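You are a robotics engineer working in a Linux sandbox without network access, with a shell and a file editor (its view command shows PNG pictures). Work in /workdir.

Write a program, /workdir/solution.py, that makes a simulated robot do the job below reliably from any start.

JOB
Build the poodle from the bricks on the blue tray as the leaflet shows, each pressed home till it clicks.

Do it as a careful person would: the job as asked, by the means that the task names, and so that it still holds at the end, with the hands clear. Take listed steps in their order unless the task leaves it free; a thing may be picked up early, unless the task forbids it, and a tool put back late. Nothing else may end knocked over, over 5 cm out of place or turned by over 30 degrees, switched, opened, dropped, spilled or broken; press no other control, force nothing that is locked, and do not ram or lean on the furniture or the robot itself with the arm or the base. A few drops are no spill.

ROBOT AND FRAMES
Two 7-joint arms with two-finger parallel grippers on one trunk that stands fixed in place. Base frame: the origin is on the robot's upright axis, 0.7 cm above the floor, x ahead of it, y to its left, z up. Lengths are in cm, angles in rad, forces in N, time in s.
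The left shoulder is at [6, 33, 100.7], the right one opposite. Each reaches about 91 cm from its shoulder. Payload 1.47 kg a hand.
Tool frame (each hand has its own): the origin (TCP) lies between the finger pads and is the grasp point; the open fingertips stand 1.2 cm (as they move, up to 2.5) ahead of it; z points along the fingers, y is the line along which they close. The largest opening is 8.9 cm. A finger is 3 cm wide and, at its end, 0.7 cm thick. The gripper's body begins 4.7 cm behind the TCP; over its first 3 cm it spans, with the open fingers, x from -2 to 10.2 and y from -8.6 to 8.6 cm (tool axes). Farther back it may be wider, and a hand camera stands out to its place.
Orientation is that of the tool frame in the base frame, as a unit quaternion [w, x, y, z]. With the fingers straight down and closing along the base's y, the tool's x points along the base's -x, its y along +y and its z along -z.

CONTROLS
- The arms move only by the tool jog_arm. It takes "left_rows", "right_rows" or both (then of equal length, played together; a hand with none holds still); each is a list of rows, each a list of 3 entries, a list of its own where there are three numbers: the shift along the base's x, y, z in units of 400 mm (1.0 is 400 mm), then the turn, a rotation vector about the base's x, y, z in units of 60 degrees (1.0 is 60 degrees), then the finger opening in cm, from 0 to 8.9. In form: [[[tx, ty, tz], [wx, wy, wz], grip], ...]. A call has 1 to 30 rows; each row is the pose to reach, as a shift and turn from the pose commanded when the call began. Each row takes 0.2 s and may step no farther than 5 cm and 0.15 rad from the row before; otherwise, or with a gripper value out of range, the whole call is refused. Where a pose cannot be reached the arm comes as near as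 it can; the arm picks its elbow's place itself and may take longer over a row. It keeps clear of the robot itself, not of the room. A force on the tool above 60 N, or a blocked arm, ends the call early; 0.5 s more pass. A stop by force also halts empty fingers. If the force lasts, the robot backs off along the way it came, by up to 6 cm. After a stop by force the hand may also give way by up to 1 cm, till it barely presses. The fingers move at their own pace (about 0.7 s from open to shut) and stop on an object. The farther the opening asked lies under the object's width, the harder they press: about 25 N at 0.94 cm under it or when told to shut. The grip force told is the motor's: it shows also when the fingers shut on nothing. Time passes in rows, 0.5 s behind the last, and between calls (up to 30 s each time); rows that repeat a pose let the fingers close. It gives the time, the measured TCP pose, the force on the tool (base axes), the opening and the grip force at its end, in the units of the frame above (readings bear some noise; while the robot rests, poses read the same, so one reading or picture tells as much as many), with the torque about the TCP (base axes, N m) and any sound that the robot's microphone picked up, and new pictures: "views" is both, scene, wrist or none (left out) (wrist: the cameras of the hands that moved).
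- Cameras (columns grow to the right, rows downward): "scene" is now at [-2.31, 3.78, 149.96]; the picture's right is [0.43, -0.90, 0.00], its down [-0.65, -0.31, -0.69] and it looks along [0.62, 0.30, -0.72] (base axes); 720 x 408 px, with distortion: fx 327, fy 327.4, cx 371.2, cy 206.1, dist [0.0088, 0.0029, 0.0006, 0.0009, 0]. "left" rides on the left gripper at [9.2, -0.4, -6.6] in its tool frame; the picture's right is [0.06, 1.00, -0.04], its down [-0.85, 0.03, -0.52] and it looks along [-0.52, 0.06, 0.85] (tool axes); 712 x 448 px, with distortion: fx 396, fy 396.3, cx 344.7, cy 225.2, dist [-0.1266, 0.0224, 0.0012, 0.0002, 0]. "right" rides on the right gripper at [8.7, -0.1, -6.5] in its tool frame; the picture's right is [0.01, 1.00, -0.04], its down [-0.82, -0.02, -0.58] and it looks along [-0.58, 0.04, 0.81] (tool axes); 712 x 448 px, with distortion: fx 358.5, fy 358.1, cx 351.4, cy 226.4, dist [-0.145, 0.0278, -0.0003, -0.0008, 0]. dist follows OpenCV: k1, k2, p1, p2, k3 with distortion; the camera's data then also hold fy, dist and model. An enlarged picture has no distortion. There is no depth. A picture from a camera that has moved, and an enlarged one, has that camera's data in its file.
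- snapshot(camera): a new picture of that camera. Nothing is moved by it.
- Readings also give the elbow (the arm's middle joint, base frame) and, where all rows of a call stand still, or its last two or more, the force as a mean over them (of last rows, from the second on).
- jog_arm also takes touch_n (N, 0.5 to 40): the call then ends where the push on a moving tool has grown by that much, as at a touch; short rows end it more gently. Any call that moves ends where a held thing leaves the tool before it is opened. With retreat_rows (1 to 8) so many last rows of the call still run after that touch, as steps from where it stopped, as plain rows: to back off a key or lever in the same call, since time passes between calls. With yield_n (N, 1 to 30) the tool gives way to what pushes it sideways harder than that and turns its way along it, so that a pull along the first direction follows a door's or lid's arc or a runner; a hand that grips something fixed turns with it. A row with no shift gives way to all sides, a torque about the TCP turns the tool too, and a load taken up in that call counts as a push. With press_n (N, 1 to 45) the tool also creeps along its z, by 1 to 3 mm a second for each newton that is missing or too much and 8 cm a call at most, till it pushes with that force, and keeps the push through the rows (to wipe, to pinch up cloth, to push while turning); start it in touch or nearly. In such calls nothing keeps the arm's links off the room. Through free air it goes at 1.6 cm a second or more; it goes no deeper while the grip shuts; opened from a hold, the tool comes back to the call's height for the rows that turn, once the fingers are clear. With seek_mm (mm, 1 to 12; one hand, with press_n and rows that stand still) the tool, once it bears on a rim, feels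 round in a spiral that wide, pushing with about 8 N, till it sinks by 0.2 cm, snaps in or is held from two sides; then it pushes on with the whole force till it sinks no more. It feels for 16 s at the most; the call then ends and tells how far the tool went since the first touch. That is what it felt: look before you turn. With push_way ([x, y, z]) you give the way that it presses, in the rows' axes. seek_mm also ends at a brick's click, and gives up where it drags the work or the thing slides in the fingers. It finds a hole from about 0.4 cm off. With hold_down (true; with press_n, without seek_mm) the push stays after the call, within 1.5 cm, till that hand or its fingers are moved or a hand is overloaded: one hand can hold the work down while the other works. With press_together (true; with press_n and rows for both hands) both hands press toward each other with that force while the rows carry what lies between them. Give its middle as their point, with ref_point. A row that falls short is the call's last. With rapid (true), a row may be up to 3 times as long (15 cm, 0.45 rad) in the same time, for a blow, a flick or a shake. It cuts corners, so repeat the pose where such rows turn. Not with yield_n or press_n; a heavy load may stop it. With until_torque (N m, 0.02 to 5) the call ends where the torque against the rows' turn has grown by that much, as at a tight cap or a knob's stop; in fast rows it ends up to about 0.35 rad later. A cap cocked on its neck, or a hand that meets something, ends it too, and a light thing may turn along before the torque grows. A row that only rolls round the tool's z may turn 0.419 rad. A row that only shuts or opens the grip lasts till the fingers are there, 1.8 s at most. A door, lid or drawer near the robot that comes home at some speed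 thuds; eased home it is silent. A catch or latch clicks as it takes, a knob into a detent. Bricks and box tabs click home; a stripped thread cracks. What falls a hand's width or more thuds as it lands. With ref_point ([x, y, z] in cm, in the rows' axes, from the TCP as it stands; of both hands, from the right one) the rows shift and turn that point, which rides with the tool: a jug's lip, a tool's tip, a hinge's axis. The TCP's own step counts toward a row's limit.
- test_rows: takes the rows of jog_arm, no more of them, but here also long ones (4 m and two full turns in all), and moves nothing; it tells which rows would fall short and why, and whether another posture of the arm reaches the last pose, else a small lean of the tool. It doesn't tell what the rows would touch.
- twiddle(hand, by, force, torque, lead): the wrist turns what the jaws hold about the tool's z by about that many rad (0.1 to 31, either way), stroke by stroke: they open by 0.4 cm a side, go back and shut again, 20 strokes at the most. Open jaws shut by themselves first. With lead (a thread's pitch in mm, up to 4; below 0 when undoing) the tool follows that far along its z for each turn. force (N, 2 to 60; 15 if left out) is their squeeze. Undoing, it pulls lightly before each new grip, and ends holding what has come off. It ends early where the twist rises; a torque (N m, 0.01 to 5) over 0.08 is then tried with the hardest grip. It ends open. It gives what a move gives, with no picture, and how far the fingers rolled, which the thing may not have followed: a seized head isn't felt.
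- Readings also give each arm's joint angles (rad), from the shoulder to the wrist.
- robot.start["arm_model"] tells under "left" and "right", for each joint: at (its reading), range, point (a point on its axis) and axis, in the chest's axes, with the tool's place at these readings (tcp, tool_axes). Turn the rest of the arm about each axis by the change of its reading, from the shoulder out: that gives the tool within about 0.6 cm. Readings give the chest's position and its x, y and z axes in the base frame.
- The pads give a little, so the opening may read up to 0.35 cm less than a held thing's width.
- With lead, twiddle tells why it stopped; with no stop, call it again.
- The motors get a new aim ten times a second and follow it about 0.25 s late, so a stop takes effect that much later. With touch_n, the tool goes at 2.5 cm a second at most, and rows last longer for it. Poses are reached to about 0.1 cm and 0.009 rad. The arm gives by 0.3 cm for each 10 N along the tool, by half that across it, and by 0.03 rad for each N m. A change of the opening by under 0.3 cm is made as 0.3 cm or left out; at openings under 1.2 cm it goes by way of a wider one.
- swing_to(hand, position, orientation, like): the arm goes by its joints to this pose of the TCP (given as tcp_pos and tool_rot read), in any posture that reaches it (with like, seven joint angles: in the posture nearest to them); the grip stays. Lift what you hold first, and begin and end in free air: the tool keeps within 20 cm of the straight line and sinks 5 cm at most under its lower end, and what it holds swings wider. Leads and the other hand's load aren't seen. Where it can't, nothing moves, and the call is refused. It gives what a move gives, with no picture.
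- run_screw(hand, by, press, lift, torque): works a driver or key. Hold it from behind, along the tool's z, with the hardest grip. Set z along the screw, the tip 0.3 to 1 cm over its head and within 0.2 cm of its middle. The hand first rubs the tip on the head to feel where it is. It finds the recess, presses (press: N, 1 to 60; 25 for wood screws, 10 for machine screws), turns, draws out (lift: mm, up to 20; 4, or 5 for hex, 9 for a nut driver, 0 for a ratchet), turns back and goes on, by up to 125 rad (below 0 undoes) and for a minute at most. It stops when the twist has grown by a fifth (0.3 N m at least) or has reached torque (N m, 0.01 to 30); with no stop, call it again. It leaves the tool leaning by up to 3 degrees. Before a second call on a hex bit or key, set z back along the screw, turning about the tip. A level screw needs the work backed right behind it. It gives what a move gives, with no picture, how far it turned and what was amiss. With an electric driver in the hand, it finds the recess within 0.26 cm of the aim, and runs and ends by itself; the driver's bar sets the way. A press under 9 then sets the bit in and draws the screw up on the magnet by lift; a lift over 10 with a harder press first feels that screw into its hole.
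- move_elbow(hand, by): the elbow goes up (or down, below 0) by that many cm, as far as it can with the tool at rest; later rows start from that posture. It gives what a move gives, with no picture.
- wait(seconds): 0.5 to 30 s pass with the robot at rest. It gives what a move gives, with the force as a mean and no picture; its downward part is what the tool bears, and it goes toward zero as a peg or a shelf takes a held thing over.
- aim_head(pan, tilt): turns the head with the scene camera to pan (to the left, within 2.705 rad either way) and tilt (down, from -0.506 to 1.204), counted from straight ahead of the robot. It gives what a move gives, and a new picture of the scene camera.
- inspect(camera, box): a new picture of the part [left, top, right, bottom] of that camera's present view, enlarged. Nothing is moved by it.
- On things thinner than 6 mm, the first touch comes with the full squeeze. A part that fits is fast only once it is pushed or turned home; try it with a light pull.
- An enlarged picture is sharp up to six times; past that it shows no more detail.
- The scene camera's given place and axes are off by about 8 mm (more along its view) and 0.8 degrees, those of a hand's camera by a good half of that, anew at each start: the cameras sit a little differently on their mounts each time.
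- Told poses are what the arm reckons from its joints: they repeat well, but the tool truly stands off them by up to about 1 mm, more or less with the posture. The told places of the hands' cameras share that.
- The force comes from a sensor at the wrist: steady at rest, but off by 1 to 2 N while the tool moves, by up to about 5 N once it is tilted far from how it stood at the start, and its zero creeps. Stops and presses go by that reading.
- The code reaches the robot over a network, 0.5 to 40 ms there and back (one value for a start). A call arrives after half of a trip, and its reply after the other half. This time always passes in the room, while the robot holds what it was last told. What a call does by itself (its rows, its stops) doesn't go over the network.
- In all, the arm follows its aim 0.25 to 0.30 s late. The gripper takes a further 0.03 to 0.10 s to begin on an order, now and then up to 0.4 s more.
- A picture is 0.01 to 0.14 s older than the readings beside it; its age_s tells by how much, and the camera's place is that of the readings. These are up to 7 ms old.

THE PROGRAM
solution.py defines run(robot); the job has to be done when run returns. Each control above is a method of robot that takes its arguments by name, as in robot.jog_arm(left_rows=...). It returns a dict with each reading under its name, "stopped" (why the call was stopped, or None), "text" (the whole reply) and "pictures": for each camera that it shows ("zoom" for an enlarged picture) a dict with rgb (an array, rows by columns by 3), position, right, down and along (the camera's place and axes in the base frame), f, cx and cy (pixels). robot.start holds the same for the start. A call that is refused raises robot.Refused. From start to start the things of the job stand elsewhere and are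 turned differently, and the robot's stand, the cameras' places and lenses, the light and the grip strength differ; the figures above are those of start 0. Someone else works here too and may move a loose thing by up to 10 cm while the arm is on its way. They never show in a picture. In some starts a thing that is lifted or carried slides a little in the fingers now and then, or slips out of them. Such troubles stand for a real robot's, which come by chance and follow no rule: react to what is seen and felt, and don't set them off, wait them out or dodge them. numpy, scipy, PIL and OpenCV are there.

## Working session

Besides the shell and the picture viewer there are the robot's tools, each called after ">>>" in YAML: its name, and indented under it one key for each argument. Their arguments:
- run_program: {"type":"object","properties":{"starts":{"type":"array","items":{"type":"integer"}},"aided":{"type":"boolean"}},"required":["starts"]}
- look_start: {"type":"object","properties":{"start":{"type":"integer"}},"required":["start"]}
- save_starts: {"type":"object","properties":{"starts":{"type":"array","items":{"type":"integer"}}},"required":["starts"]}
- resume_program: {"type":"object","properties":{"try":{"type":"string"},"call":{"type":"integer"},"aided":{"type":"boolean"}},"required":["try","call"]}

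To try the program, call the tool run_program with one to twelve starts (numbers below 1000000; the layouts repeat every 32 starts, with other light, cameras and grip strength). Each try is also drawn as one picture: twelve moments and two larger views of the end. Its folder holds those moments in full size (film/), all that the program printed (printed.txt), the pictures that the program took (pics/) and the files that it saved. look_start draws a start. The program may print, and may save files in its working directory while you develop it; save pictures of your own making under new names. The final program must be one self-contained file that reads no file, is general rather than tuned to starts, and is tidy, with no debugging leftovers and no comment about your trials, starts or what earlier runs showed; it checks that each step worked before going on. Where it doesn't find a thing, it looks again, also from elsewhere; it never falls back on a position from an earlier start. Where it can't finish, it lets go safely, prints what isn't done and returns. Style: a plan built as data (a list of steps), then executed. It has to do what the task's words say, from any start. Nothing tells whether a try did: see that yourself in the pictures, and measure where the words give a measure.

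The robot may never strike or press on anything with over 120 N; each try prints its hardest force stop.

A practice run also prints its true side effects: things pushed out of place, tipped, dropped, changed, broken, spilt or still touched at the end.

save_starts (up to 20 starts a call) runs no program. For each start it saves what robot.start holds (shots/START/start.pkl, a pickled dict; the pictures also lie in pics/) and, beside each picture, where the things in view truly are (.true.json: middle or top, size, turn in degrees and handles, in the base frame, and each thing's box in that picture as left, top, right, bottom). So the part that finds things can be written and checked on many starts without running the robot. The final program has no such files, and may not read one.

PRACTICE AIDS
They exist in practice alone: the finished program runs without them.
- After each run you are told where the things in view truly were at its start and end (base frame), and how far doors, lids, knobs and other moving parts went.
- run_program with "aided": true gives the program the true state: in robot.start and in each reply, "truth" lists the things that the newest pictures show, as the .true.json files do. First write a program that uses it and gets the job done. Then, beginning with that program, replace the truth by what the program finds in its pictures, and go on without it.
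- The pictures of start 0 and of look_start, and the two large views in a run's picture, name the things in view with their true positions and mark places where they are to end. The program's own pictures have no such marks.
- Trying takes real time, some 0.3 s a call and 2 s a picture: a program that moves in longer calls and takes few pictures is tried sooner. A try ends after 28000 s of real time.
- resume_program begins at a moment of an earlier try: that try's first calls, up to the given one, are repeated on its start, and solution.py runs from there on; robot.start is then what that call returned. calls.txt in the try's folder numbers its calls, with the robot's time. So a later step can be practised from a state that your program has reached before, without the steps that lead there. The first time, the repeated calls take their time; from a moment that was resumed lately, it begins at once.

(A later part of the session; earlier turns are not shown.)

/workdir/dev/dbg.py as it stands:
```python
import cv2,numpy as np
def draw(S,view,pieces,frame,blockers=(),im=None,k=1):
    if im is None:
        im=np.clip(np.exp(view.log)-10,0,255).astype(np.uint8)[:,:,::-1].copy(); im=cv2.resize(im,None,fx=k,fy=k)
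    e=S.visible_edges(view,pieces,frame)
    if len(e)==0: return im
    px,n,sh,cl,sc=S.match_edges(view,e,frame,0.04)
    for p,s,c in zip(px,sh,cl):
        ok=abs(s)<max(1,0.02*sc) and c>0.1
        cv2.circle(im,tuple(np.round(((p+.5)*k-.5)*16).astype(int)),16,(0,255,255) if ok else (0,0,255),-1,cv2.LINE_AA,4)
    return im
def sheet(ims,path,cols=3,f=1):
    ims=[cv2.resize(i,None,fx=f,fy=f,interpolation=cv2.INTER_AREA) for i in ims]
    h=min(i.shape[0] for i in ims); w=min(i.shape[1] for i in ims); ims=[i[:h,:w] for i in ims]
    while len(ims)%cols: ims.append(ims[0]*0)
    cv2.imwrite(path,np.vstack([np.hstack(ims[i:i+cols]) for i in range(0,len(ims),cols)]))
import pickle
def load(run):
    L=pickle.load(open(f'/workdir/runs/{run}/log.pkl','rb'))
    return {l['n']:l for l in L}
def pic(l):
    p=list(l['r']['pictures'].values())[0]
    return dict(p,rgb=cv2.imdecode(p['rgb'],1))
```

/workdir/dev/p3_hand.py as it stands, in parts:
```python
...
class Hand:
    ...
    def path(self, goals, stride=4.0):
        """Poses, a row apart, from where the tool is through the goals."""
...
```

>>> run_program:
  starts: [5,15,34,36,38,39,40,42]
  aided: true

```text
start 5: the program ran to its end; ended at 371 s after 290 calls; force stops 0; side effects: none; picture: runs/016_start5/film.png
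truly, at the start (base frame, cm): white round brick middle [61.2, 33.1, 91.0], turned 177.0 degrees; white round brick middle [48.3, -2.2, 91.0], turned 88.0 degrees; pink two-by-two brick middle [61.6, 2.1, 91.0], turned 45.0 degrees; pink two-by-two brick middle [54.9, -3.1, 91.0], turned -48.0 degrees; pink two-by-six brick middle [67.0, 12.5, 91.0], turned -174.0 degrees; white two-by-three brick middle [66.1, 23.7, 91.0], turned -148.0 degrees; white round brick middle [56.8, 35.3, 91.0], turned 136.0 degrees; teal two-by-two building plate middle [60.8, -3.8, 90.4], turned -141.0 degrees; pink two-by-three brick middle [66.8, 31.0, 91.0], turned 141.0 degrees; black one-by-two building tile middle [46.5, 36.7, 90.1], turned 102.0 degrees; white round brick middle [42.4, -2.0, 91.0], turned -45.0 degrees; toy box middle [61.1, -71.1, 104.0], turned -98.0 degrees; red ring middle [57.1, -21.9, 100.1], turned -140.0 degrees; green base plate middle [48.2, 15.1, 90.4], turned -99.0 degrees; orange ring middle [57.1, -21.9, 98.0], turned -140.0 degrees; yellow ring middle [57.1, -21.9, 95.9], turned -140.0 degrees
truly, at the end (base frame, cm): white round brick middle [47.4, 13.4, 91.6], turned -97.0 degrees; white round brick middle [48.2, 19.7, 91.6], turned 83.0 degrees; pink two-by-two brick middle [48.2, 19.7, 93.6], turned 83.0 degrees; pink two-by-two brick middle [47.4, 13.4, 93.6], turned -7.0 degrees; pink two-by-six brick middle [47.8, 16.5, 95.5], turned -97.0 degrees; white two-by-three brick middle [47.5, 14.2, 97.4], turned -97.0 degrees; white round brick middle [48.2, 19.7, 97.4], turned -97.0 degrees; teal two-by-two building plate middle [47.4, 13.4, 98.7], turned -97.0 degrees; pink two-by-three brick middle [47.3, 12.6, 100.0], turned 83.0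 degrees; black one-by-two building tile middle [47.1, 11.0, 101.0], turned 173.0 degrees; white round brick middle [47.4, 13.4, 101.9], turned -7.0 degrees; toy box middle [61.1, -71.1, 104.0], turned -98.0 degrees; green base plate middle [47.6, 15.0, 90.4], turned -97.0 degrees; blue play tray middle [56.2, 14.1, 90.0], turned -98.0 degrees; red ring middle [57.1, -21.9, 100.1], turned -140.0 degrees; orange ring middle [57.1, -21.9, 98.0], turned -140.0 degrees
truly, parts that move: top drawer slides from 0 (shut) to 400 (open) mm: 0 at the start, 0 to 0 on the way, 0 at the end
front paw: the white round brick is no longer where it was
All pieces are pressed home.

start 15: the program ran to its end; ended at 444 s after 324 calls; force stops 0; side effects: none; picture: runs/016_start15/film.png
truly, at the start (base frame, cm): white round brick middle [53.2, 51.9, 90.7], turned 99.0 degrees; white round brick middle [51.4, 11.3, 90.7], turned 73.0 degrees; pink two-by-two brick middle [66.2, 20.4, 90.7], turned 161.0 degrees; pink two-by-two brick middle [58.4, 14.4, 90.7], turned 136.0 degrees; pink two-by-six brick middle [64.8, 28.4, 90.7], turned -50.0 degrees; white two-by-three brick middle [61.4, 40.5, 90.7], turned -65.0 degrees; white round brick middle [45.2, 48.2, 90.7], turned -138.0 degrees; teal two-by-two building plate middle [65.6, 14.6, 90.0], turned -112.0 degrees; pink two-by-three brick middle [62.2, 48.9, 90.7], turned -94.0 degrees; black one-by-two building tile middle [38.4, 46.9, 89.8], turned -87.0 degrees; white round brick middle [45.2, 9.9, 90.7], turned -14.0 degrees; red ring middle [57.9, -5.8, 99.7], turned -25.0 degrees; orange ring middle [57.9, -5.8, 97.6], turned -25.0 degrees; yellow ring middle [57.9, -5.8, 95.5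], turned -25.0 degrees; green ring middle [57.9, -5.8, 93.5], turned -25.0 degrees; blue ring middle [57.9, -5.8, 91.4], turned -25.0 degrees
truly, at the end (base frame, cm): white round brick middle [46.3, 26.3, 101.6], turned -79.0 degrees; white round brick middle [45.2, 32.6, 91.3], turned 100.0 degrees; pink two-by-two brick middle [45.2, 32.6, 93.2], turned -170.0 degrees; pink two-by-two brick middle [46.3, 26.3, 93.2], turned 100.0 degrees; pink two-by-six brick middle [45.8, 29.4, 95.2], turned -80.0 degrees; white two-by-three brick middle [46.2, 27.1, 97.1], turned -80.0 degrees; white round brick middle [45.2, 32.6, 97.1], turned 10.0 degrees; teal two-by-two building plate middle [46.3, 26.3, 98.4], turned -80.0 degrees; pink two-by-three brick middle [46.5, 25.5, 99.6], turned 101.0 degrees; black one-by-two building tile middle [46.8, 23.9, 100.7], turned -170.0 degrees; white round brick middle [46.3, 26.3, 91.3], turned 100.0 degrees; green base plate middle [46.1, 27.9, 90.0], turned -80.0 degrees; blue play tray middle [54.7, 29.0, 89.7], turned -80.0 degrees; red ring middle [57.9, -5.8, 99.7], turned -25.0 degrees; orange ring middle [57.9, -5.8, 97.6], turned -25.0 degrees; yellow ring middle [57.9, -5.8, 95.5], turned -25.0 degrees
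truly, parts that move: top drawer slides from 0 (shut) to 400 (open) mm: 0 at the start, 0 to 0 on the way, 0 at the end
All pieces are pressed home.

start 34: the program ran to its end; ended at 757 s after 581 calls; force stops 0; side effects: none; picture: runs/016_start34/film.png
truly, at the start (base frame, cm): white round brick middle [51.1, 42.1, 91.6], turned -107.0 degrees; white round brick middle [44.1, 5.7, 91.6], turned 147.0 degrees; pink two-by-two brick middle [60.4, 12.3, 91.6], turned -36.0 degrees; pink two-by-two brick middle [50.2, 6.2, 91.6], turned 101.0 degrees; pink two-by-six brick middle [60.9, 21.7, 91.6], turned 53.0 degrees; white two-by-three brick middle [55.9, 35.2, 91.6], turned -148.0 degrees; white round brick middle [43.1, 42.9, 91.6], turned 55.0 degrees; teal two-by-two building plate middle [58.3, 4.6, 90.9], turned -13.0 degrees; pink two-by-three brick middle [59.2, 43.6, 91.6], turned 177.0 degrees; black one-by-two building tile middle [35.2, 42.9, 90.7], turned 90.0 degrees; white round brick middle [36.6, 4.9, 91.6], turned -70.0 degrees; green base plate middle [40.8, 22.6, 90.9], turned -88.0 degrees; blue play tray middle [48.8, 23.2, 90.6], turned -87.0 degrees; red ring middle [49.7, -14.3, 100.7], turned -114.0 degrees; orange ring middle [49.7, -14.3, 98.6], turned -114.0 degrees; yellow ring middle [49.7, -14.3, 96.5], turned -114.0 degrees
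truly, at the end (base frame, cm): white round brick middle [40.3, 21.4, 92.2], turned -178.0 degrees; white round brick middle [40.0, 27.8, 92.2], turned -178.0 degrees; pink two-by-two brick middle [40.0, 27.8, 94.1], turned -88.0 degrees; pink two-by-two brick middle [40.3, 21.4, 94.1], turned -178.0 degrees; pink two-by-six brick middle [40.1, 24.6, 96.0], turned -88.0 degrees; white two-by-three brick middle [40.2, 22.2, 98.0], turned 92.0 degrees; white round brick middle [37.0, 36.9, 92.0], turned 135.0 degrees; teal two-by-two building plate middle [40.3, 21.4, 99.2], turned 2.0 degrees; pink two-by-three brick middle [40.3, 20.5, 100.5], turned 92.0 degrees; black one-by-two building tile middle [35.2, 42.9, 90.7], turned 90.0 degrees; white round brick middle [40.0, 27.8, 98.0], turned 2.0 degrees; green base plate middle [40.2, 23.0, 90.9], turned -88.0 degrees; blue play tray middle [48.8, 23.2, 90.6], turned -87.0 degrees; red ring middle [49.7, -14.3, 100.7], turned -114.0 degrees; orange ring middle [49.7, -14.3, 98.6], turned -114.0 degrees; yellow ring middle [49.7, -14.3, 96.5], turned -114.0 degrees
truly, parts that move: top drawer slides from 0 (shut) to 400 (open) mm: 26.5 at the start, 26.5 to 26.5 on the way, 26.5 at the end
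hind leg: the pink 2x2 brick is no longer where it was
hind leg: injected drop
front leg: injected drop
chest: injected drop
topknot: injected drop
topknot: stopped in row 6 (left hand): the arm was blocked (forearm on something outside); the commanded pose is now the measured one
topknot: jog_arm was refused: row 1 steps farther than a row can; nothing moved
topknot: stopped in row 6 (left hand): the arm was blocked (forearm on something outside); the commanded pose is now the measured one
topknot: jog_arm was refused: row 1 steps farther than a row can; nothing moved
topknot: stopped in row 6 (left hand): the arm was blocked (forearm on something outside); the commanded pose is now the measured one
topknot: jog_arm was refused: row 1 steps farther than a row can; nothing moved
topknot: stopped in row 6 (left hand): the arm was blocked (forearm on something outside); the commanded pose is now the measured one
Giving up: topknot failed 8 times.
The last look at the model failed: jog_arm was refused: row 1 steps farther than a row can; nothing moved.
Not done: topknot, nose.

start 36: the program ran to its end; ended at 708 s after 473 calls; force stops 0; side effects: none; picture: runs/016_start36/film.png
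truly, at the start (base frame, cm): white round brick middle [61.7, 48.0, 91.8], turned -156.0 degrees; white round brick middle [57.7, 9.6, 91.8], turned 7.0 degrees; pink two-by-two brick middle [71.8, 17.3, 91.8], turned -93.0 degrees; pink two-by-two brick middle [64.6, 13.0, 91.8], turned 81.0 degrees; pink two-by-six brick middle [71.8, 26.0, 91.8], turned -33.0 degrees; white two-by-three brick middle [71.8, 48.5, 91.8], turned 99.0 degrees; white round brick middle [55.4, 49.8, 91.8], turned 49.0 degrees; teal two-by-two building plate middle [69.9, 10.7, 91.2], turned -137.0 degrees; pink two-by-three brick middle [69.5, 39.9, 91.8], turned -55.0 degrees; black one-by-two building tile middle [49.7, 48.2, 90.9], turned 96.0 degrees; white round brick middle [47.9, 11.7, 91.8], turned -94.0 degrees; green base plate middle [53.4, 27.3, 91.2], turned -91.0 degrees; blue play tray middle [61.4, 27.3, 90.8], turned -91.0 degrees
truly, at the end (base frame, cm): white round brick middle [53.5, 32.2, 98.2], turned -91.0 degrees; white round brick middle [53.5, 32.3, 92.4], turned -1.0 degrees; pink two-by-two brick middle [53.5, 32.3, 94.4], turned -91.0 degrees; pink two-by-two brick middle [53.4, 25.9, 94.4], turned 89.0 degrees; pink two-by-six brick middle [53.5, 29.1, 96.3], turned 89.0 degrees; white two-by-three brick middle [53.4, 26.6, 98.2], turned -91.0 degrees; white round brick middle [53.4, 25.8, 102.7], turned 179.0 degrees; teal two-by-two building plate middle [53.4, 25.8, 99.5], turned 179.0 degrees; pink two-by-three brick middle [53.4, 25.0, 100.8], turned 89.0 degrees; black one-by-two building tile middle [53.4, 23.4, 101.8], turned 179.0 degrees; white round brick middle [53.4, 25.9, 92.4], turned -1.0 degrees; green base plate middle [53.4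, 27.5, 91.2], turned -91.0 degrees; blue play tray middle [61.4, 27.3, 90.8], turned -91.0 degrees
truly, parts that move: top drawer slides from 0 (shut) to 400 (open) mm: 0 at the start, 0 to 0 on the way, 0 at the end
body: injected drop
tail: injected drop
head: injected drop
nose: injected drop
All pieces are pressed home.

start 38: the program ran to its end; ended at 725 s after 505 calls; force stops 0; side effects: none; picture: runs/016_start38/film.png
truly, at the start (base frame, cm): white round brick middle [51.0, 38.8, 91.3], turned 16.0 degrees; white round brick middle [45.9, 2.6, 91.3], turned 172.0 degrees; pink two-by-two brick middle [56.8, 7.1, 91.3], turned -87.0 degrees; pink two-by-two brick middle [51.7, 5.3, 91.3], turned -147.0 degrees; pink two-by-six brick middle [57.8, 20.0, 91.3], turned -75.0 degrees; white two-by-three brick middle [62.0, 27.2, 91.3], turned -59.0 degrees; white round brick middle [46.3, 37.4, 91.3], turned 63.0 degrees; teal two-by-two building plate middle [58.0, -1.6, 90.6], turned 13.0 degrees; pink two-by-three brick middle [60.8, 35.8, 91.3], turned -8.0 degrees; black one-by-two building tile middle [37.8, 40.1, 90.4], turned -91.0 degrees; white round brick middle [37.3, 3.1, 91.3], turned -167.0 degrees; red ring middle [50.8, -24.0, 100.5], turned -88.0 degrees; orange ring middle [50.8, -24.0, 98.4], turned -88.0 degrees; yellow ring middle [50.8, -24.0, 96.3], turned -88.0 degrees; green base plate middle [41.8, 18.7, 90.6], turned -92.0 degrees; green ring middle [50.8, -24.0, 94.2], turned -88.0 degrees
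truly, at the end (base frame, cm): white round brick middle [40.9, 23.7, 97.7], turned 89.0 degrees; white round brick middle [40.9, 23.7, 91.9], turned -91.0 degrees; pink two-by-two brick middle [40.8, 17.3, 93.8], turned -91.0 degrees; pink two-by-two brick middle [40.9, 23.7, 93.8], turned -91.0 degrees; pink two-by-six brick middle [40.8, 20.5, 95.8], turned -91.0 degrees; white two-by-three brick middle [40.8, 18.1, 97.7], turned 89.0 degrees; white round brick middle [40.8, 17.3, 102.2], turned -1.0 degrees; teal two-by-two building plate middle [40.8, 17.3, 99.0], turned -1.0 degrees; pink two-by-three brick middle [40.7, 16.5, 100.2], turned -91.0 degrees; black one-by-two building tile middle [40.7, 14.9, 101.3], turned 179.0 degrees; white round brick middle [40.8, 17.3, 91.9], turned 179.0 degrees; red ring middle [50.8, -24.0, 100.5], turned -88.0 degrees; orange ring middle [50.8, -24.0, 98.4], turned -88.0 degrees; yellow ring middle [50.8, -24.0, 96.3], turned -88.0 degrees; green base plate middle [40.8, 18.9, 90.6], turned -91.0 degrees; green ring middle [50.8, -24.0, 94.2], turned -88.0 degrees
truly, parts that move: top drawer slides from 0 (shut) to 400 (open) mm: 42.8 at the start, 42.8 to 42.8 on the way, 42.8 at the end
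hind paw: injected drop
front paw: injected drop
chest: injected drop
nose: stopped in row 6 (left hand): the arm was blocked (forearm on something outside); the commanded pose is now the measured one
All pieces are pressed home.

start 39: the program ran to its end; ended at 941 s after 629 calls; force stops 0; side effects: none; picture: runs/016_start39/film.png
truly, at the start (base frame, cm): white round brick middle [59.0, 51.5, 91.0], turned 144.0 degrees; white round brick middle [55.5, 11.0, 91.0], turned 46.0 degrees; pink two-by-two brick middle [70.0, 19.5, 91.0], turned -72.0 degrees; pink two-by-two brick middle [60.5, 15.1, 91.0], turned -176.0 degrees; pink two-by-six brick middle [68.5, 27.3, 91.0], turned -69.0 degrees; white two-by-three brick middle [68.4, 43.4, 91.0], turned -33.0 degrees; white round brick middle [53.1, 47.9, 91.0], turned -105.0 degrees; teal two-by-two building plate middle [68.2, 11.7, 90.4], turned 149.0 degrees; pink two-by-three brick middle [66.4, 52.1, 91.0], turned 5.0 degrees; black one-by-two building tile middle [45.7, 49.5, 90.2], turned -75.0 degrees; white round brick middle [48.3, 13.1, 91.0], turned 91.0 degrees; green base plate middle [50.8, 28.8, 90.4], turned -88.0 degrees; blue play tray middle [58.8, 29.3, 90.0], turned -88.0 degrees; red ring middle [64.6, -13.2, 100.3], turned -136.0 degrees
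truly, at the end (base frame, cm): white round brick middle [50.8, 27.0, 101.9], turned -86.0 degrees; white round brick middle [50.8, 27.0, 91.7], turned 4.0 degrees; pink two-by-two brick middle [50.8, 27.0, 93.6], turned -86.0 degrees; pink two-by-two brick middle [50.4, 33.4, 93.6], turned -176.0 degrees; pink two-by-six brick middle [50.6, 30.2, 95.5], turned 94.0 degrees; white two-by-three brick middle [50.7, 27.8, 97.4], turned -86.0 degrees; white round brick middle [50.4, 33.4, 97.4], turned 94.0 degrees; teal two-by-two building plate middle [50.8, 27.0, 98.7], turned -176.0 degrees; pink two-by-three brick middle [50.8, 26.2, 100.0], turned -86.0 degrees; black one-by-two building tile middle [50.9, 24.6, 101.1], turned 4.0 degrees; white round brick middle [50.4, 33.4, 91.7], turned 94.0 degrees; green base plate middle [50.7, 28.6, 90.4], turned -86.0 degrees; blue play tray middle [58.9, 29.3, 90.0], turned -88.0 degrees; red ring middle [64.6, -13.2, 100.3], turned -136.0 degrees
truly, parts that move: top drawer slides from 0 (shut) to 400 (open) mm: 0 at the start, 0 to 0 on the way, 0 at the end
body: injected drop
tail: injected drop
chest: injected drop
head: injected drop
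All pieces are pressed home.

start 40: the program ran to its end; ended at 694 s after 474 calls; force stops 0; side effects: none; picture: runs/016_start40/film.png
truly, at the start (base frame, cm): white round brick middle [65.0, 32.0, 91.6], turned -9.0 degrees; white round brick middle [50.6, -6.5, 91.6], turned -74.0 degrees; pink two-by-two brick middle [64.1, -4.4, 91.6], turned 137.0 degrees; pink two-by-two brick middle [58.1, -4.5, 91.6], turned 52.0 degrees; pink two-by-six brick middle [65.1, 8.3, 91.6], turned -112.0 degrees; white two-by-three brick middle [71.6, 28.5, 91.6], turned 128.0 degrees; white round brick middle [56.0, 31.5, 91.6], turned -150.0 degrees; teal two-by-two building plate middle [63.2, -11.4, 90.9], turned 105.0 degrees; pink two-by-three brick middle [68.8, 19.5, 91.6], turned -168.0 degrees; black one-by-two building tile middle [49.5, 32.6, 90.7], turned 94.0 degrees; white round brick middle [43.0, -4.0, 91.6], turned 57.0 degrees; green base plate middle [49.6, 11.2, 90.9], turned -103.0 degrees; red ring middle [51.7, -29.2, 100.8], turned -56.0 degrees; blue play tray middle [57.5, 9.6, 90.6], turned -103.0 degrees; orange ring middle [51.7, -29.2, 98.7], turned -56.0 degrees; yellow ring middle [51.7, -29.2, 96.6], turned -56.0 degrees
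truly, at the end (base frame, cm): white round brick middle [49.3, 9.9, 102.5], turned 166.0 degrees; white round brick middle [49.4, 9.9, 92.2], turned -104.0 degrees; pink two-by-two brick middle [49.4, 9.9, 94.1], turned 76.0 degrees; pink two-by-two brick middle [50.9, 16.1, 94.1], turned 76.0 degrees; pink two-by-six brick middle [50.1, 13.0, 96.0], turned 76.0 degrees; white two-by-three brick middle [49.5, 10.7, 98.0], turned -104.0 degrees; white round brick middle [50.9, 16.1, 98.0], turned -14.0 degrees; teal two-by-two building plate middle [49.3, 9.9, 99.3], turned 76.0 degrees; pink two-by-three brick middle [49.2, 9.1, 100.5], turned -104.0 degrees; black one-by-two building tile middle [48.8, 7.6, 101.6], turned 166.0 degrees; white round brick middle [50.9, 16.1, 92.2], turned 76.0 degrees; red ring middle [51.7, -29.2, 100.8], turned -56.0 degrees; green base plate middle [49.7, 11.4, 90.9], turned -104.0 degrees; orange ring middle [51.7, -29.2, 98.7], turned -56.0 degrees; yellow ring middle [51.7, -29.2, 96.6], turned -56.0 degrees; blue play tray middle [57.6, 9.6, 90.6], turned -103.0 degrees
truly, parts that move: top drawer slides from 0 (shut) to 400 (open) mm: 0 at the start, 0 to 0 on the way, 0 at the end
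body: injected drop
chest: injected drop
collar: injected drop
nose: injected drop
All pieces are pressed home.

start 42: the program ran to its end; ended at 447 s after 370 calls; force stops 0; side effects: none; picture: runs/016_start42/film.png
truly, at the start (base frame, cm): white round brick middle [48.3, 42.1, 91.1], turned -121.0 degrees; white round brick middle [44.4, 3.6, 91.1], turned -60.0 degrees; pink two-by-two brick middle [56.7, 11.4, 91.1], turned 65.0 degrees; pink two-by-two brick middle [50.0, 6.1, 91.1], turned -79.0 degrees; pink two-by-six brick middle [57.5, 23.8, 91.1], turned -33.0 degrees; white two-by-three brick middle [55.4, 31.4, 91.1], turned -88.0 degrees; white round brick middle [42.3, 43.1, 91.1], turned -133.0 degrees; teal two-by-two building plate middle [58.4, 0.6, 90.5], turned 17.0 degrees; pink two-by-three brick middle [54.9, 39.9, 91.1], turned 35.0 degrees; black one-by-two building tile middle [33.7, 40.2, 90.3], turned -68.0 degrees; white round brick middle [34.8, 2.5, 91.1], turned -37.0 degrees; green base plate middle [39.3, 19.9, 90.5], turned -88.0 degrees; red ring middle [53.0, -14.5, 100.5], turned -126.0 degrees; orange ring middle [53.0, -14.5, 98.4], turned -126.0 degrees; blue play tray middle [47.3, 20.4, 90.2], turned -88.0 degrees; yellow ring middle [53.0, -14.5, 96.2], turned -126.0 degrees
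truly, at the end (base frame, cm): white round brick middle [48.3, 42.1, 91.1], turned -121.0 degrees; white round brick middle [39.1, 24.7, 91.8], turned -178.0 degrees; pink two-by-two brick middle [56.8, 11.4, 91.1], turned 65.0 degrees; pink two-by-two brick middle [50.0, 6.1, 91.1], turned -79.0 degrees; pink two-by-six brick middle [57.6, 23.8, 91.1], turned -33.0 degrees; white two-by-three brick middle [55.4, 31.4, 91.1], turned -88.0 degrees; white round brick middle [42.3, 43.1, 91.1], turned -133.0 degrees; teal two-by-two building plate middle [58.4, 0.6, 90.5], turned 17.0 degrees; pink two-by-three brick middle [54.9, 39.9, 91.1], turned 35.0 degrees; black one-by-two building tile middle [33.7, 40.2, 90.3], turned -68.0 degrees; white round brick middle [34.8, 2.5, 91.1], turned -37.0 degrees; green base plate middle [39.3, 19.9, 90.5], turned -88.0 degrees; blue play tray middle [47.3, 20.4, 90.2], turned -88.0 degrees; red ring middle [53.0, -14.5, 100.5], turned -126.0 degrees; orange ring middle [53.0, -14.5, 98.4], turned -126.0 degrees; yellow ring middle [53.0, -14.5, 96.2], turned -126.0 degrees
truly, parts that move: top drawer slides from 0 (shut) to 400 (open) mm: 63.7 at the start, 63.7 to 63.7 on the way, 63.7 at the end
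hind paw: injected drop
hind paw: stopped in row 9 (left hand): the arm was blocked (forearm on something outside); the commanded pose is now the measured one
front paw: stopped in row 11 (left hand): the arm was blocked (forearm on something outside); the commanded pose is now the measured one
front paw: stopped in row 13 (left hand): the arm was blocked (forearm on something outside); the commanded pose is now the measured one
front paw: stopped in row 9 (left hand): the arm was blocked (forearm on something outside); the commanded pose is now the measured one
front paw: stopped in row 13 (left hand): the arm was blocked (forearm on something outside); the commanded pose is now the measured one
front paw: stopped in row 14 (left hand): the arm was blocked; the commanded pose is now the measured one
front paw: stopped in row 8 (left hand): the arm was blocked (forearm on something outside); the commanded pose is now the measured one
front paw: stopped in row 11 (left hand): the arm was blocked; the commanded pose is now the measured one
front paw: stopped in row 4 (left hand): the arm was blocked (forearm on something outside); the commanded pose is now the measured one
Giving up: front paw failed 8 times.
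The last look at the model failed: jog_arm was refused: row 1 steps farther than a row can; nothing moved.
Not done: front paw, hind leg, front leg, body, tail, chest, collar, head, topknot, nose.
```

```bash
cd /workdir; for s in 34 36 38 39 40 42; do echo "== $s"; grep -E 'INJECT|# coarse|# close|# fallen|# set down|TROUBLE|leant' runs/016_start$s/trace.txt | cut -c1-130 | sed 's/^ *# //; s/, /,/g' | head -34; done
```

```text
== 34
TROUBLE the pink 2x2 brick is no longer where it was
INJECT hind leg 2
TROUBLE injected drop
INJECT front leg 2
TROUBLE injected drop
coarse pink 2x2 brick [52.587,17.98,92.002] 7.664000034332275
close [52.606,17.58,91.402] 3.871000051498413
fallen [52.56,17.797,91.603] tilt 179.67 0.704 514
set down [51.354,11.333,93.052] lean [0.053,-1.099,0.0] twist -0.048 tilt 1.612 0.249 0.0
coarse pink 2x2 brick [53.709,11.226,92.002] 4.039999961853027
close [53.31,11.207,92.002] 3.861999988555908
fallen [53.442,11.326,92.01] tilt 90.147 0.551 811
set down [51.488,11.344,92.991] lean [0.05,-1.099,0.0] twist -0.05 tilt 0.036 0.357 0.103
INJECT chest 2
TROUBLE injected drop
INJECT topknot 2
TROUBLE injected drop
coarse white round brick [36.871,36.854,92.002] 4.544000148773193
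446 628.1 look_round/travel/glide   d=[-1.9,14.54,0.21] g=8.9 p [41.35,32.16,110.79] F [0.1,0.9,-1.3] w 8.88 ['the left fore
TROUBLE stopped in row 6 (left hand): the arm was blocked (forearm on something outside); the commanded pose is now the measu
TROUBLE jog_arm was refused: row 1 steps farther than a row can; nothing moved
coarse white round brick [36.871,36.854,92.002] 4.854000091552734
488 670.1 look_round/travel/glide   d=[-1.92,14.6,0.22] g=8.9 p [41.41,31.94,110.83] F [0.1,0.7,-1.4] w 8.88 ['the left fore
TROUBLE stopped in row 6 (left hand): the arm was blocked (forearm on something outside); the commanded pose is now the measu
TROUBLE jog_arm was refused: row 1 steps farther than a row can; nothing moved
coarse white round brick [36.871,36.854,92.002] 5.25600004196167
530 710.6 look_round/travel/glide   d=[-1.84,14.5,0.17] g=8.9 p [41.43,32.04,110.78] F [0.2,1.2,-1.1] w 8.88 ['the left fore
TROUBLE stopped in row 6 (left hand): the arm was blocked (forearm on something outside); the commanded pose is now the measu
532 711.4 insist/empty_hand/let_go   d=[0.0,0.0,0.0] g=8.9 p [41.42,32.06,110.77] F [0.1,0.8,-1.1] w 8.88 ['the left forearm
533 712.4 insist/empty_hand/let_go   d=[-0.05,0.02,5.0] g=8.9 p [41.3,32.18,114.04] F [-0.1,1.0,-1.0] w 8.88 ['left hand out
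TROUBLE jog_arm was refused: row 1 steps farther than a row can; nothing moved
coarse white round brick [36.871,36.854,92.002] 5.754000186920166
572 752.1 look_round/travel/glide   d=[-1.92,14.54,0.21] g=8.9 p [41.32,32.05,110.75] F [0.0,1.3,-1.3] w 8.88 ['the left for
TROUBLE stopped in row 6 (left hand): the arm was blocked (forearm on something outside); the commanded pose is now the measu
== 36
INJECT body 1
TROUBLE injected drop
coarse pink 2x6 brick [77.348,25.527,92.262] 1.11899995803833
close [77.348,25.527,91.662] 2.5290000438690186
fallen [78.161,25.244,92.335] tilt 174.093 0.452 803
set down [65.515,27.954,95.701] lean [1.1,-0.017,0.0] twist 1.097 tilt 1.697 0.149 0.0
coarse pink 2x6 brick [65.776,27.319,91.062] 9.293999671936035
close [65.343,25.326,92.262] 3.5840001106262207
fallen [65.253,24.409,91.885] tilt 179.873 0.938 1137
set down [65.565,30.964,95.676] lean [1.1,-0.017,0.0] twist 1.047 tilt 1.604 0.171 0.0
coarse pink 2x6 brick [65.469,32.924,92.862] 7.867000102996826
close [65.469,32.924,97.062] 3.4210000038146973
fallen [65.591,33.166,95.483] tilt 89.981 0.583 1879
set down [62.388,20.011,93.205] lean [-1.1,0.021,0.0] twist -1.903 tilt 0.034 0.686 0.0
INJECT tail 2
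TROUBLE injected drop
INJECT head 1
TROUBLE injected drop
INJECT nose 0
TROUBLE injected drop
== 38
INJECT hind paw 0
TROUBLE injected drop
coarse white round brick [40.441,21.862,92.942] 2.4609999656677246
close [40.441,21.862,92.942] 3.7880001068115234
fallen [40.547,21.982,92.749] tilt 93.471 0.455 715
set down [42.633,3.747,92.665] lean [-0.044,-1.099,-0.0] twist 0.09 tilt 0.095 0.352 0.0
INJECT front paw 2
TROUBLE injected drop
coarse white round brick [35.436,7.661,92.942] 2.8459999561309814
close [35.402,6.861,91.742] 3.5769999027252197
fallen [35.314,6.949,91.737] tilt 90.183 0.57 724
set down [42.803,3.742,92.844] lean [-0.045,-1.099,-0.0] twist 0.088 tilt 0.033 0.324 0.0
INJECT chest 0
TROUBLE injected drop
coarse white 2x3 brick [41.437,17.015,98.942] 3.7669999599456787
close [41.037,17.032,98.342] 3.7880001068115234
fallen [41.012,17.38,98.145] tilt 0.513 0.645 1344
set down [51.076,18.456,93.191] lean [0.005,0.001,0.0] twist 1.299 tilt 0.0 0.02 0.0
463 651.5 put_on/travel/glide   d=[1.3,-0.77,-9.75] g=0.0 p [39.4,36.38,108.0] F [0.4,-0.4,-0.1] w 3.15 ['the left forearm l
TROUBLE stopped in row 6 (left hand): the arm was blocked (forearm on something outside); the commanded pose is now the measu
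set down [51.188,21.391,92.798] lean [0.007,-0.004,0.0] twist 1.238 tilt 0.0 2.221 2.158
== 39
INJECT body 0
TROUBLE injected drop
coarse pink 2x6 brick [51.963,30.445,95.662] 2.4240000247955322
close [50.764,30.402,94.462] 2.061000108718872
fallen [51.011,31.338,95.939] tilt 0.207 0.73 2443
set down [59.951,29.312,92.947] lean [-0.004,0.001,0.0] twist 1.134 tilt 0.0 0.02 0.0
INJECT tail 2
TROUBLE injected drop
coarse white round brick [52.295,43.266,90.862] 5.103000164031982
close [51.895,43.251,91.462] 3.7980000972747803
fallen [52.084,43.055,91.073] tilt 179.508 0.579 546
set down [62.903,30.413,92.483] lean [1.099,0.035,0.0] twist 1.111 tilt 1.607 0.094 0.0
coarse white round brick [62.298,32.425,91.462] 6.913000106811523
close [62.298,32.425,91.462] 3.7139999866485596
fallen [62.327,32.438,91.511] tilt 89.408 0.479 716
set down [63.003,28.025,92.539] lean [-1.099,-0.038,-0.0] twist -1.989 tilt 0.023 0.129 0.029
INJECT chest 0
TROUBLE injected drop
coarse white 2x3 brick [54.835,28.549,92.662] 6.646999835968018
close [54.82,28.949,92.062] 3.5250000953674316
fallen [55.094,28.875,91.511] tilt 89.898 0.519 953
set down [62.995,27.947,92.528] lean [-0.999,-0.04,-0.0] twist -1.987 tilt 0.128 0.098 0.0
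INJECT head 1
TROUBLE injected drop
coarse pink 2x3 brick [65.798,46.162,90.862] 4.822000026702881
close [65.384,46.547,90.862] 3.9019999504089355
fallen [65.364,46.681,91.11] tilt 179.371 0.666 652
set down [67.252,34.144,92.709] lean [-0.743,-0.811,-0.0] twist -1.309 tilt 1.596 0.205 0.0
coarse pink 2x3 brick [69.093,32.673,90.862] 5.0289998054504395
close [68.694,32.659,92.662] 3.8299999237060547
fallen [68.896,32.821,92.319] tilt 90.095 0.51 1062
set down [64.596,33.732,92.538] lean [-0.749,-0.806,-0.0] twist -1.303 tilt 0.271 0.206 0.0
== 40
INJECT body 2
TROUBLE injected drop
coarse pink 2x6 brick [65.278,11.306,91.402] 6.683000087738037
close [66.753,10.568,91.402] 3.5280001163482666
fallen [67.921,10.162,91.581] tilt 179.694 0.865 1137
set down [61.755,9.332,95.374] lean [1.073,-0.244,0.0] twist 1.212 tilt 1.604 0.131 0.0
coarse pink 2x6 brick [61.981,11.219,93.802] 8.949999809265137
close [62.371,11.132,96.802] 3.614000082015991
fallen [62.192,11.235,95.218] tilt 90.06 0.58 1825
set down [60.044,1.578,92.904] lean [-1.073,0.241,0.0] twist -1.804 tilt 0.034 0.244 0.048
INJECT chest 2
TROUBLE injected drop
INJECT collar 1
TROUBLE injected drop
INJECT nose 2
TROUBLE injected drop
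== 42
INJECT hind paw 2
TROUBLE injected drop
coarse white round brick [42.738,7.739,91.102] 5.558000087738037
close [42.322,8.122,91.702] 3.8350000381469727
fallen [42.424,8.124,91.32] tilt 178.905 0.499 555
set down [45.516,32.084,92.756] lean [0.041,-1.099,0.0] twist -0.476 tilt 1.584 0.248 0.0
89 142.5 set_down/travel/glide   d=[2.41,24.7,2.31] g=0.0 p [44.02,15.85,99.65] F [1.3,-0.9,-0.2] w 3.17 ['the left forearm 
TROUBLE stopped in row 9 (left hand): the arm was blocked (forearm on something outside); the commanded pose is now the measu
set down [40.03,33.356,92.756] lean [0.748,0.807,0.0] twist 1.846 tilt 1.584 2.376 2.04
coarse white round brick [38.397,34.78,91.702] 4.500999927520752
close [38.813,34.398,91.702] 3.6489999294281006
fallen [38.625,34.609,91.666] tilt 90.849 0.485 722
set down [46.481,20.096,92.806] lean [0.047,-0.999,0.0] twist -0.191 tilt 0.146 0.017 0.0
167 263.1 look_closely/travel/glide   d=[8.98,17.29,5.29] g=6.0 p [43.79,33.31,101.54] F [0.4,-0.1,-0.7] w 6.03 ['the left f
TROUBLE stopped in row 11 (left hand): the arm was blocked (forearm on something outside); the commanded pose is now the meas
169 264.0 insist/empty_hand/let_go   d=[0.0,0.0,0.0] g=6.9 p [43.73,33.33,101.43] F [0.4,0.0,-0.7] w 6.92 ['the left forearm
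193 287.8 look_round/travel/glide   d=[5.51,1.26,0.01] g=8.9 p [40.79,25.17,107.25] F [0.5,-0.2,-0.7] w 8.89 ['the left fore
TROUBLE stopped in row 13 (left hand): the arm was blocked (forearm on something outside); the commanded pose is now the meas
219 310.8 look_round/travel/glide   d=[5.52,1.26,0.03] g=8.9 p [39.07,24.71,107.29] F [0.4,-0.3,-0.9] w 8.89 ['the left fore
TROUBLE stopped in row 9 (left hand): the arm was blocked (forearm on something outside); the commanded pose is now the measu
246 334.6 look_round/travel/glide   d=[5.56,1.24,-0.04] g=8.9 p [40.29,25.08,107.22] F [0.3,0.1,-1.0] w 8.89 ['the left fore
TROUBLE stopped in row 13 (left hand): the arm was blocked (forearm on something outside); the commanded pose is now the meas
273 359.0 look_round/travel/glide   d=[5.56,1.28,0.0] g=8.9 p [40.9,25.19,107.3] F [0.2,-0.2,-0.7] w 8.89 ['the left forearm
TROUBLE stopped in row 14 (left hand): the arm was blocked; the commanded pose is now the measured one
275 359.7 insist/empty_hand/let_go   d=[0.0,0.0,0.0] g=8.9 p [40.9,25.19,107.29] F [0.3,-0.3,-0.4] w 8.89 ['the left forearm
276 360.8 insist/empty_hand/let_go   d=[-0.02,-0.02,5.0] g=8.9 p [40.91,25.27,112.2] F [0.1,-0.5,-0.9] w 8.89 ['the left for
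299 382.3 look_round/travel/glide   d=[5.51,1.28,0.03] g=8.9 p [38.54,24.65,107.29] F [0.2,-0.2,-0.7] w 8.89 ['the left fore
TROUBLE stopped in row 8 (left hand): the arm was blocked (forearm on something outside); the commanded pose is now the measu
325 404.4 look_round/travel/glide   d=[5.52,1.28,0.06] g=8.9 p [39.65,24.83,107.36] F [0.2,0.1,-0.5] w 8.89 ['the left forea
TROUBLE stopped in row 11 (left hand): the arm was blocked; the commanded pose is now the measured one
352 428.7 look_round/travel/glide   d=[5.51,1.25,0.03] g=8.9 p [41.41,25.42,107.1] F [0.0,0.1,-0.6] w 8.89 ['the left forear
354 430.2 look_round/travel/mind_elbow move_elbow {'hand': 'left','by': 3.62}  p [41.45,25.61,107.03] F [0.2,0.0,-0.7] w 8.89
coarse white round brick [42.44,43.358,90.502] 1.9459999799728394
364 440.6 look_round/travel/glide   d=[5.62,20.9,0.16] g=8.9 p [42.35,25.17,107.05] F [-0.2,-0.3,-0.5] w 8.89 ['the left for
```

```bash
cd /workdir && cat > dev/joints.py <<'EOF'
import sys; sys.path.insert(0,'/workdir/dev')
from dbg import *
np.set_printoptions(precision=1,suppress=True,linewidth=200)
M=load(sys.argv[1])
for n in range(int(sys.argv[2]),int(sys.argv[3])):
    if n in M and M[n]['name'] not in('inspect','snapshot'):
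        r=M[n]['r']; print(n,M[n]['who'][:22],np.array(r['left_tcp_pos']),np.array(r['left_joint angles']),np.array(r['left_elbow']).round(),(r['stopped'] or '')[28:50])
EOF
python3 dev/joints.py 016_start42 34 100
```

```text
35 fetch/pick_up/close_on [44.3  3.4 93.4] [-1.2 -0.7  1.5  2.   0.8  1.3  2.2] [  3.  13. 123.] 
36 fetch/pick_up/close_on [44.3  3.4 93.4] [-1.2 -0.7  1.5  2.   0.8  1.3  2.2] [  3.  13. 123.] 
37 fetch/pick_up/glide [44.2  3.4 95.5] [-1.1 -0.7  1.5  2.   0.7  1.3  2.2] [  3.  14. 123.] 
38 put_on/travel/mind_elb [44.3  3.4 95.5] [-1.2 -0.9  1.4  1.9  0.9  1.4  2.1] [  2.  10. 120.] 
39 put_on/travel/glide [44.5  5.2 98.3] [-0.6 -0.7  1.1  2.4  1.   0.8  0.6] [ -5.  19. 125.] 
40 put_on/travel/glide [44.9  6.8 98.6] [-0.2 -0.5  0.9  2.6  1.7  0.2 -1.4] [ -4.  27. 128.] 
41 insist/carry_out/put_o [44.9  6.8 98.6] [-0.2 -0.5  0.9  2.6  1.7  0.2 -1.4] [ -4.  27. 128.] 
43 insist/empty_hand/let_ [44.9  6.8 98.6] [-0.2 -0.5  0.9  2.6  1.7  0.2 -1.4] [ -4.  27. 128.] 
44 insist/empty_hand/let_ [ 41.8   9.  101.8] [-0.1 -0.7  0.7  2.7  1.4  0.4 -1.1] [-11.  28. 125.] 
45 overview/travel/glide [ 37.9  14.4 112.8] [-0.6 -1.   0.6  2.3  0.8  1.4  1. ] [-10.  18. 121.] 
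46 overview/travel/glide [ 34.2  19.4 123.1] [-1.2 -0.8  0.7  1.6  0.6  2.2  2.6] [  2.  14. 123.] 
49 survey/travel/glide [ 35.5  10.8 118. ] [-1.1 -0.9  0.8  1.7  0.8  2.1  2.6] [  0.  12. 121.] 
51 survey/travel/glide [ 51.4  11.6 118.2] [-1.8 -0.8  1.3  1.1  0.9  2.   2.8] [ 15.  15. 123.] 
53 survey/travel/glide [ 50.7  29.1 118.1] [-1.9 -0.7  1.2  1.4  0.7  2.   2.7] [ 16.  17. 124.] 
55 survey/travel/glide [ 34.9  28.4 118.1] [-1.4 -1.   0.6  1.8  0.6  2.1  2.5] [  5.  11. 120.] 
57 survey/travel/glide [ 35.2  19.6 118.1] [-1.3 -1.   0.7  1.8  0.7  2.1  2.5] [  2.  10. 120.] 
59 survey/travel/glide [ 47.9  20.2 118.1] [-1.7 -0.8  1.1  1.4  0.8  2.1  2.7] [ 13.  14. 122.] 
61 survey/travel/glide [ 42.7  28.8 118.1] [-1.6 -0.9  0.9  1.7  0.7  2.   2.6] [ 10.  13. 122.] 
63 survey/travel/glide [ 43.5  11.1 118.1] [-1.5 -0.9  1.   1.4  0.9  2.1  2.7] [  8.  12. 121.] 
65 look_round/travel/glid [ 35.8  22.1 107.1] [-1.1 -1.1  0.8  2.2  0.7  1.9  2. ] [ -1.   9. 117.] 
67 look_round/travel/glid [ 41.4  22.9 107.1] [-0.9 -0.7  0.8  2.1  0.5  1.5  0.8] [ -0.  18. 126.] 
69 look_round/travel/glid [ 42.3  17.3 107.1] [-0.5 -0.4  0.8  2.   0.3  1.4 -0.5] [  1.  26. 129.] 
71 look_round/travel/glid [ 36.7  16.5 107.1] [-0.1 -0.5  0.5  2.2  0.2  1.4 -1.9] [ -4.  29. 128.] 
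73 look_round/travel/mind [ 36.7  16.4 107.1] [-0.7 -0.8  0.8  2.1  0.6  1.6 -2.3] [ -5.  18. 124.] 
74 look_round/travel/glid [ 39.7   5.1 107.1] [-0.9 -0.6  1.2  1.9  0.6  1.6 -2.2] [ -0.  18. 126.] 
76 look_round/travel/glid [ 45.5   4.8 107.2] [-1.3 -0.9  1.3  1.6  0.8  1.8 -0.8] [  5.  11. 121.] 
78 look_round/travel/mind [ 45.4   4.8 107.1] [-1.2 -0.5  1.5  1.7  0.5  1.5 -0.6] [  6.  19. 127.] 
79 look_round/travel/glid [ 45.7  10.3 107.1] [-1.2 -0.8  1.2  1.8  0.7  1.7  0.7] [  4.  13. 123.] 
81 look_round/travel/mind [ 45.7  10.4 107.1] [-1.1 -0.5  1.3  1.8  0.5  1.5  0.9] [  4.  20. 127.] 
82 look_round/travel/glid [ 40.1  10.8 107.1] [-1.1 -0.9  1.   1.9  0.8  1.7  2.2] [ -1.  12. 120.] 
84 approach/travel/glide [ 42.1   8.4 103.4] [-1.2 -0.5  1.6  1.7  0.3  1.6  0.8] [  6.  19. 127.] 
85 approach/travel/glide [43.8  6.6 95.6] [-1.7 -0.5  2.1  1.6  0.3  1.7 -0.5] [ 13.  16. 124.] 
86 take_stock/retrieve/cl [43.1  7.4 93.5] [-1.7 -0.5  2.1  1.7  0.3  1.6 -0.5] [ 12.  16. 125.] 
87 take_stock/retrieve/cl [43.1  7.4 93.5] [-1.7 -0.5  2.1  1.7  0.3  1.6 -0.5] [ 12.  16. 125.] 
88 set_down/travel/mind_e [43.1  7.4 93.5] [-1.5 -0.8  1.8  1.7  0.5  1.7 -0.7] [ 10.  11. 120.] 
89 set_down/travel/glide [44.  15.8 99.7] [-1.7  0.3  2.4  2.2 -0.6  1.2  0.4] [  9.  39. 130.] : the arm was blocked 
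91 insist/empty_hand [44.  15.8 99.7] [-1.7  0.3  2.4  2.2 -0.6  1.2  0.4] [  9.  39. 130.] 
92 set_down/travel/mind_e [44.  15.8 99.7] [-1.9  0.3  2.5  2.2 -0.5  1.2  0.3] [  8.  38. 130.] 
93 set_down/travel/glide [41.8 25.7 99.6] [-2.  -0.1  2.4  1.9 -0.3  1.7  1.5] [ 12.  29. 130.] 
94 set_down/travel/glide [40.  33.4 95.8] [-2.1 -0.5  2.3  1.8 -0.2  1.9  2.5] [ 18.  20. 125.] 
95 insist/empty_hand/set_ [40.  33.3 92.9] [-2.1 -0.6  2.3  1.9 -0.2  1.8  2.5] [ 19.  19. 123.] ): the force on the to
96 empty_hand/set_down/le [40.  33.3 92.9] [-2.1 -0.6  2.3  1.9 -0.2  1.8  2.5] [ 19.  19. 123.] 
97 empty_hand/set_down/le [43.3 30.3 95.2] [-2.1 -0.7  2.3  1.6 -0.1  1.9  2.4] [ 21.  17. 121.] 
98 overview/travel/mind_e [43.3 30.3 95.1] [-2.  -0.9  2.   1.6 -0.   1.9  2.3] [ 19.  13. 118.] 
99 overview/travel/glide [ 34.1  19.7 123.1] [-0.9 -0.7  0.7  1.6  0.5  2.1  2.8] [ -1.  18. 126.] 
```

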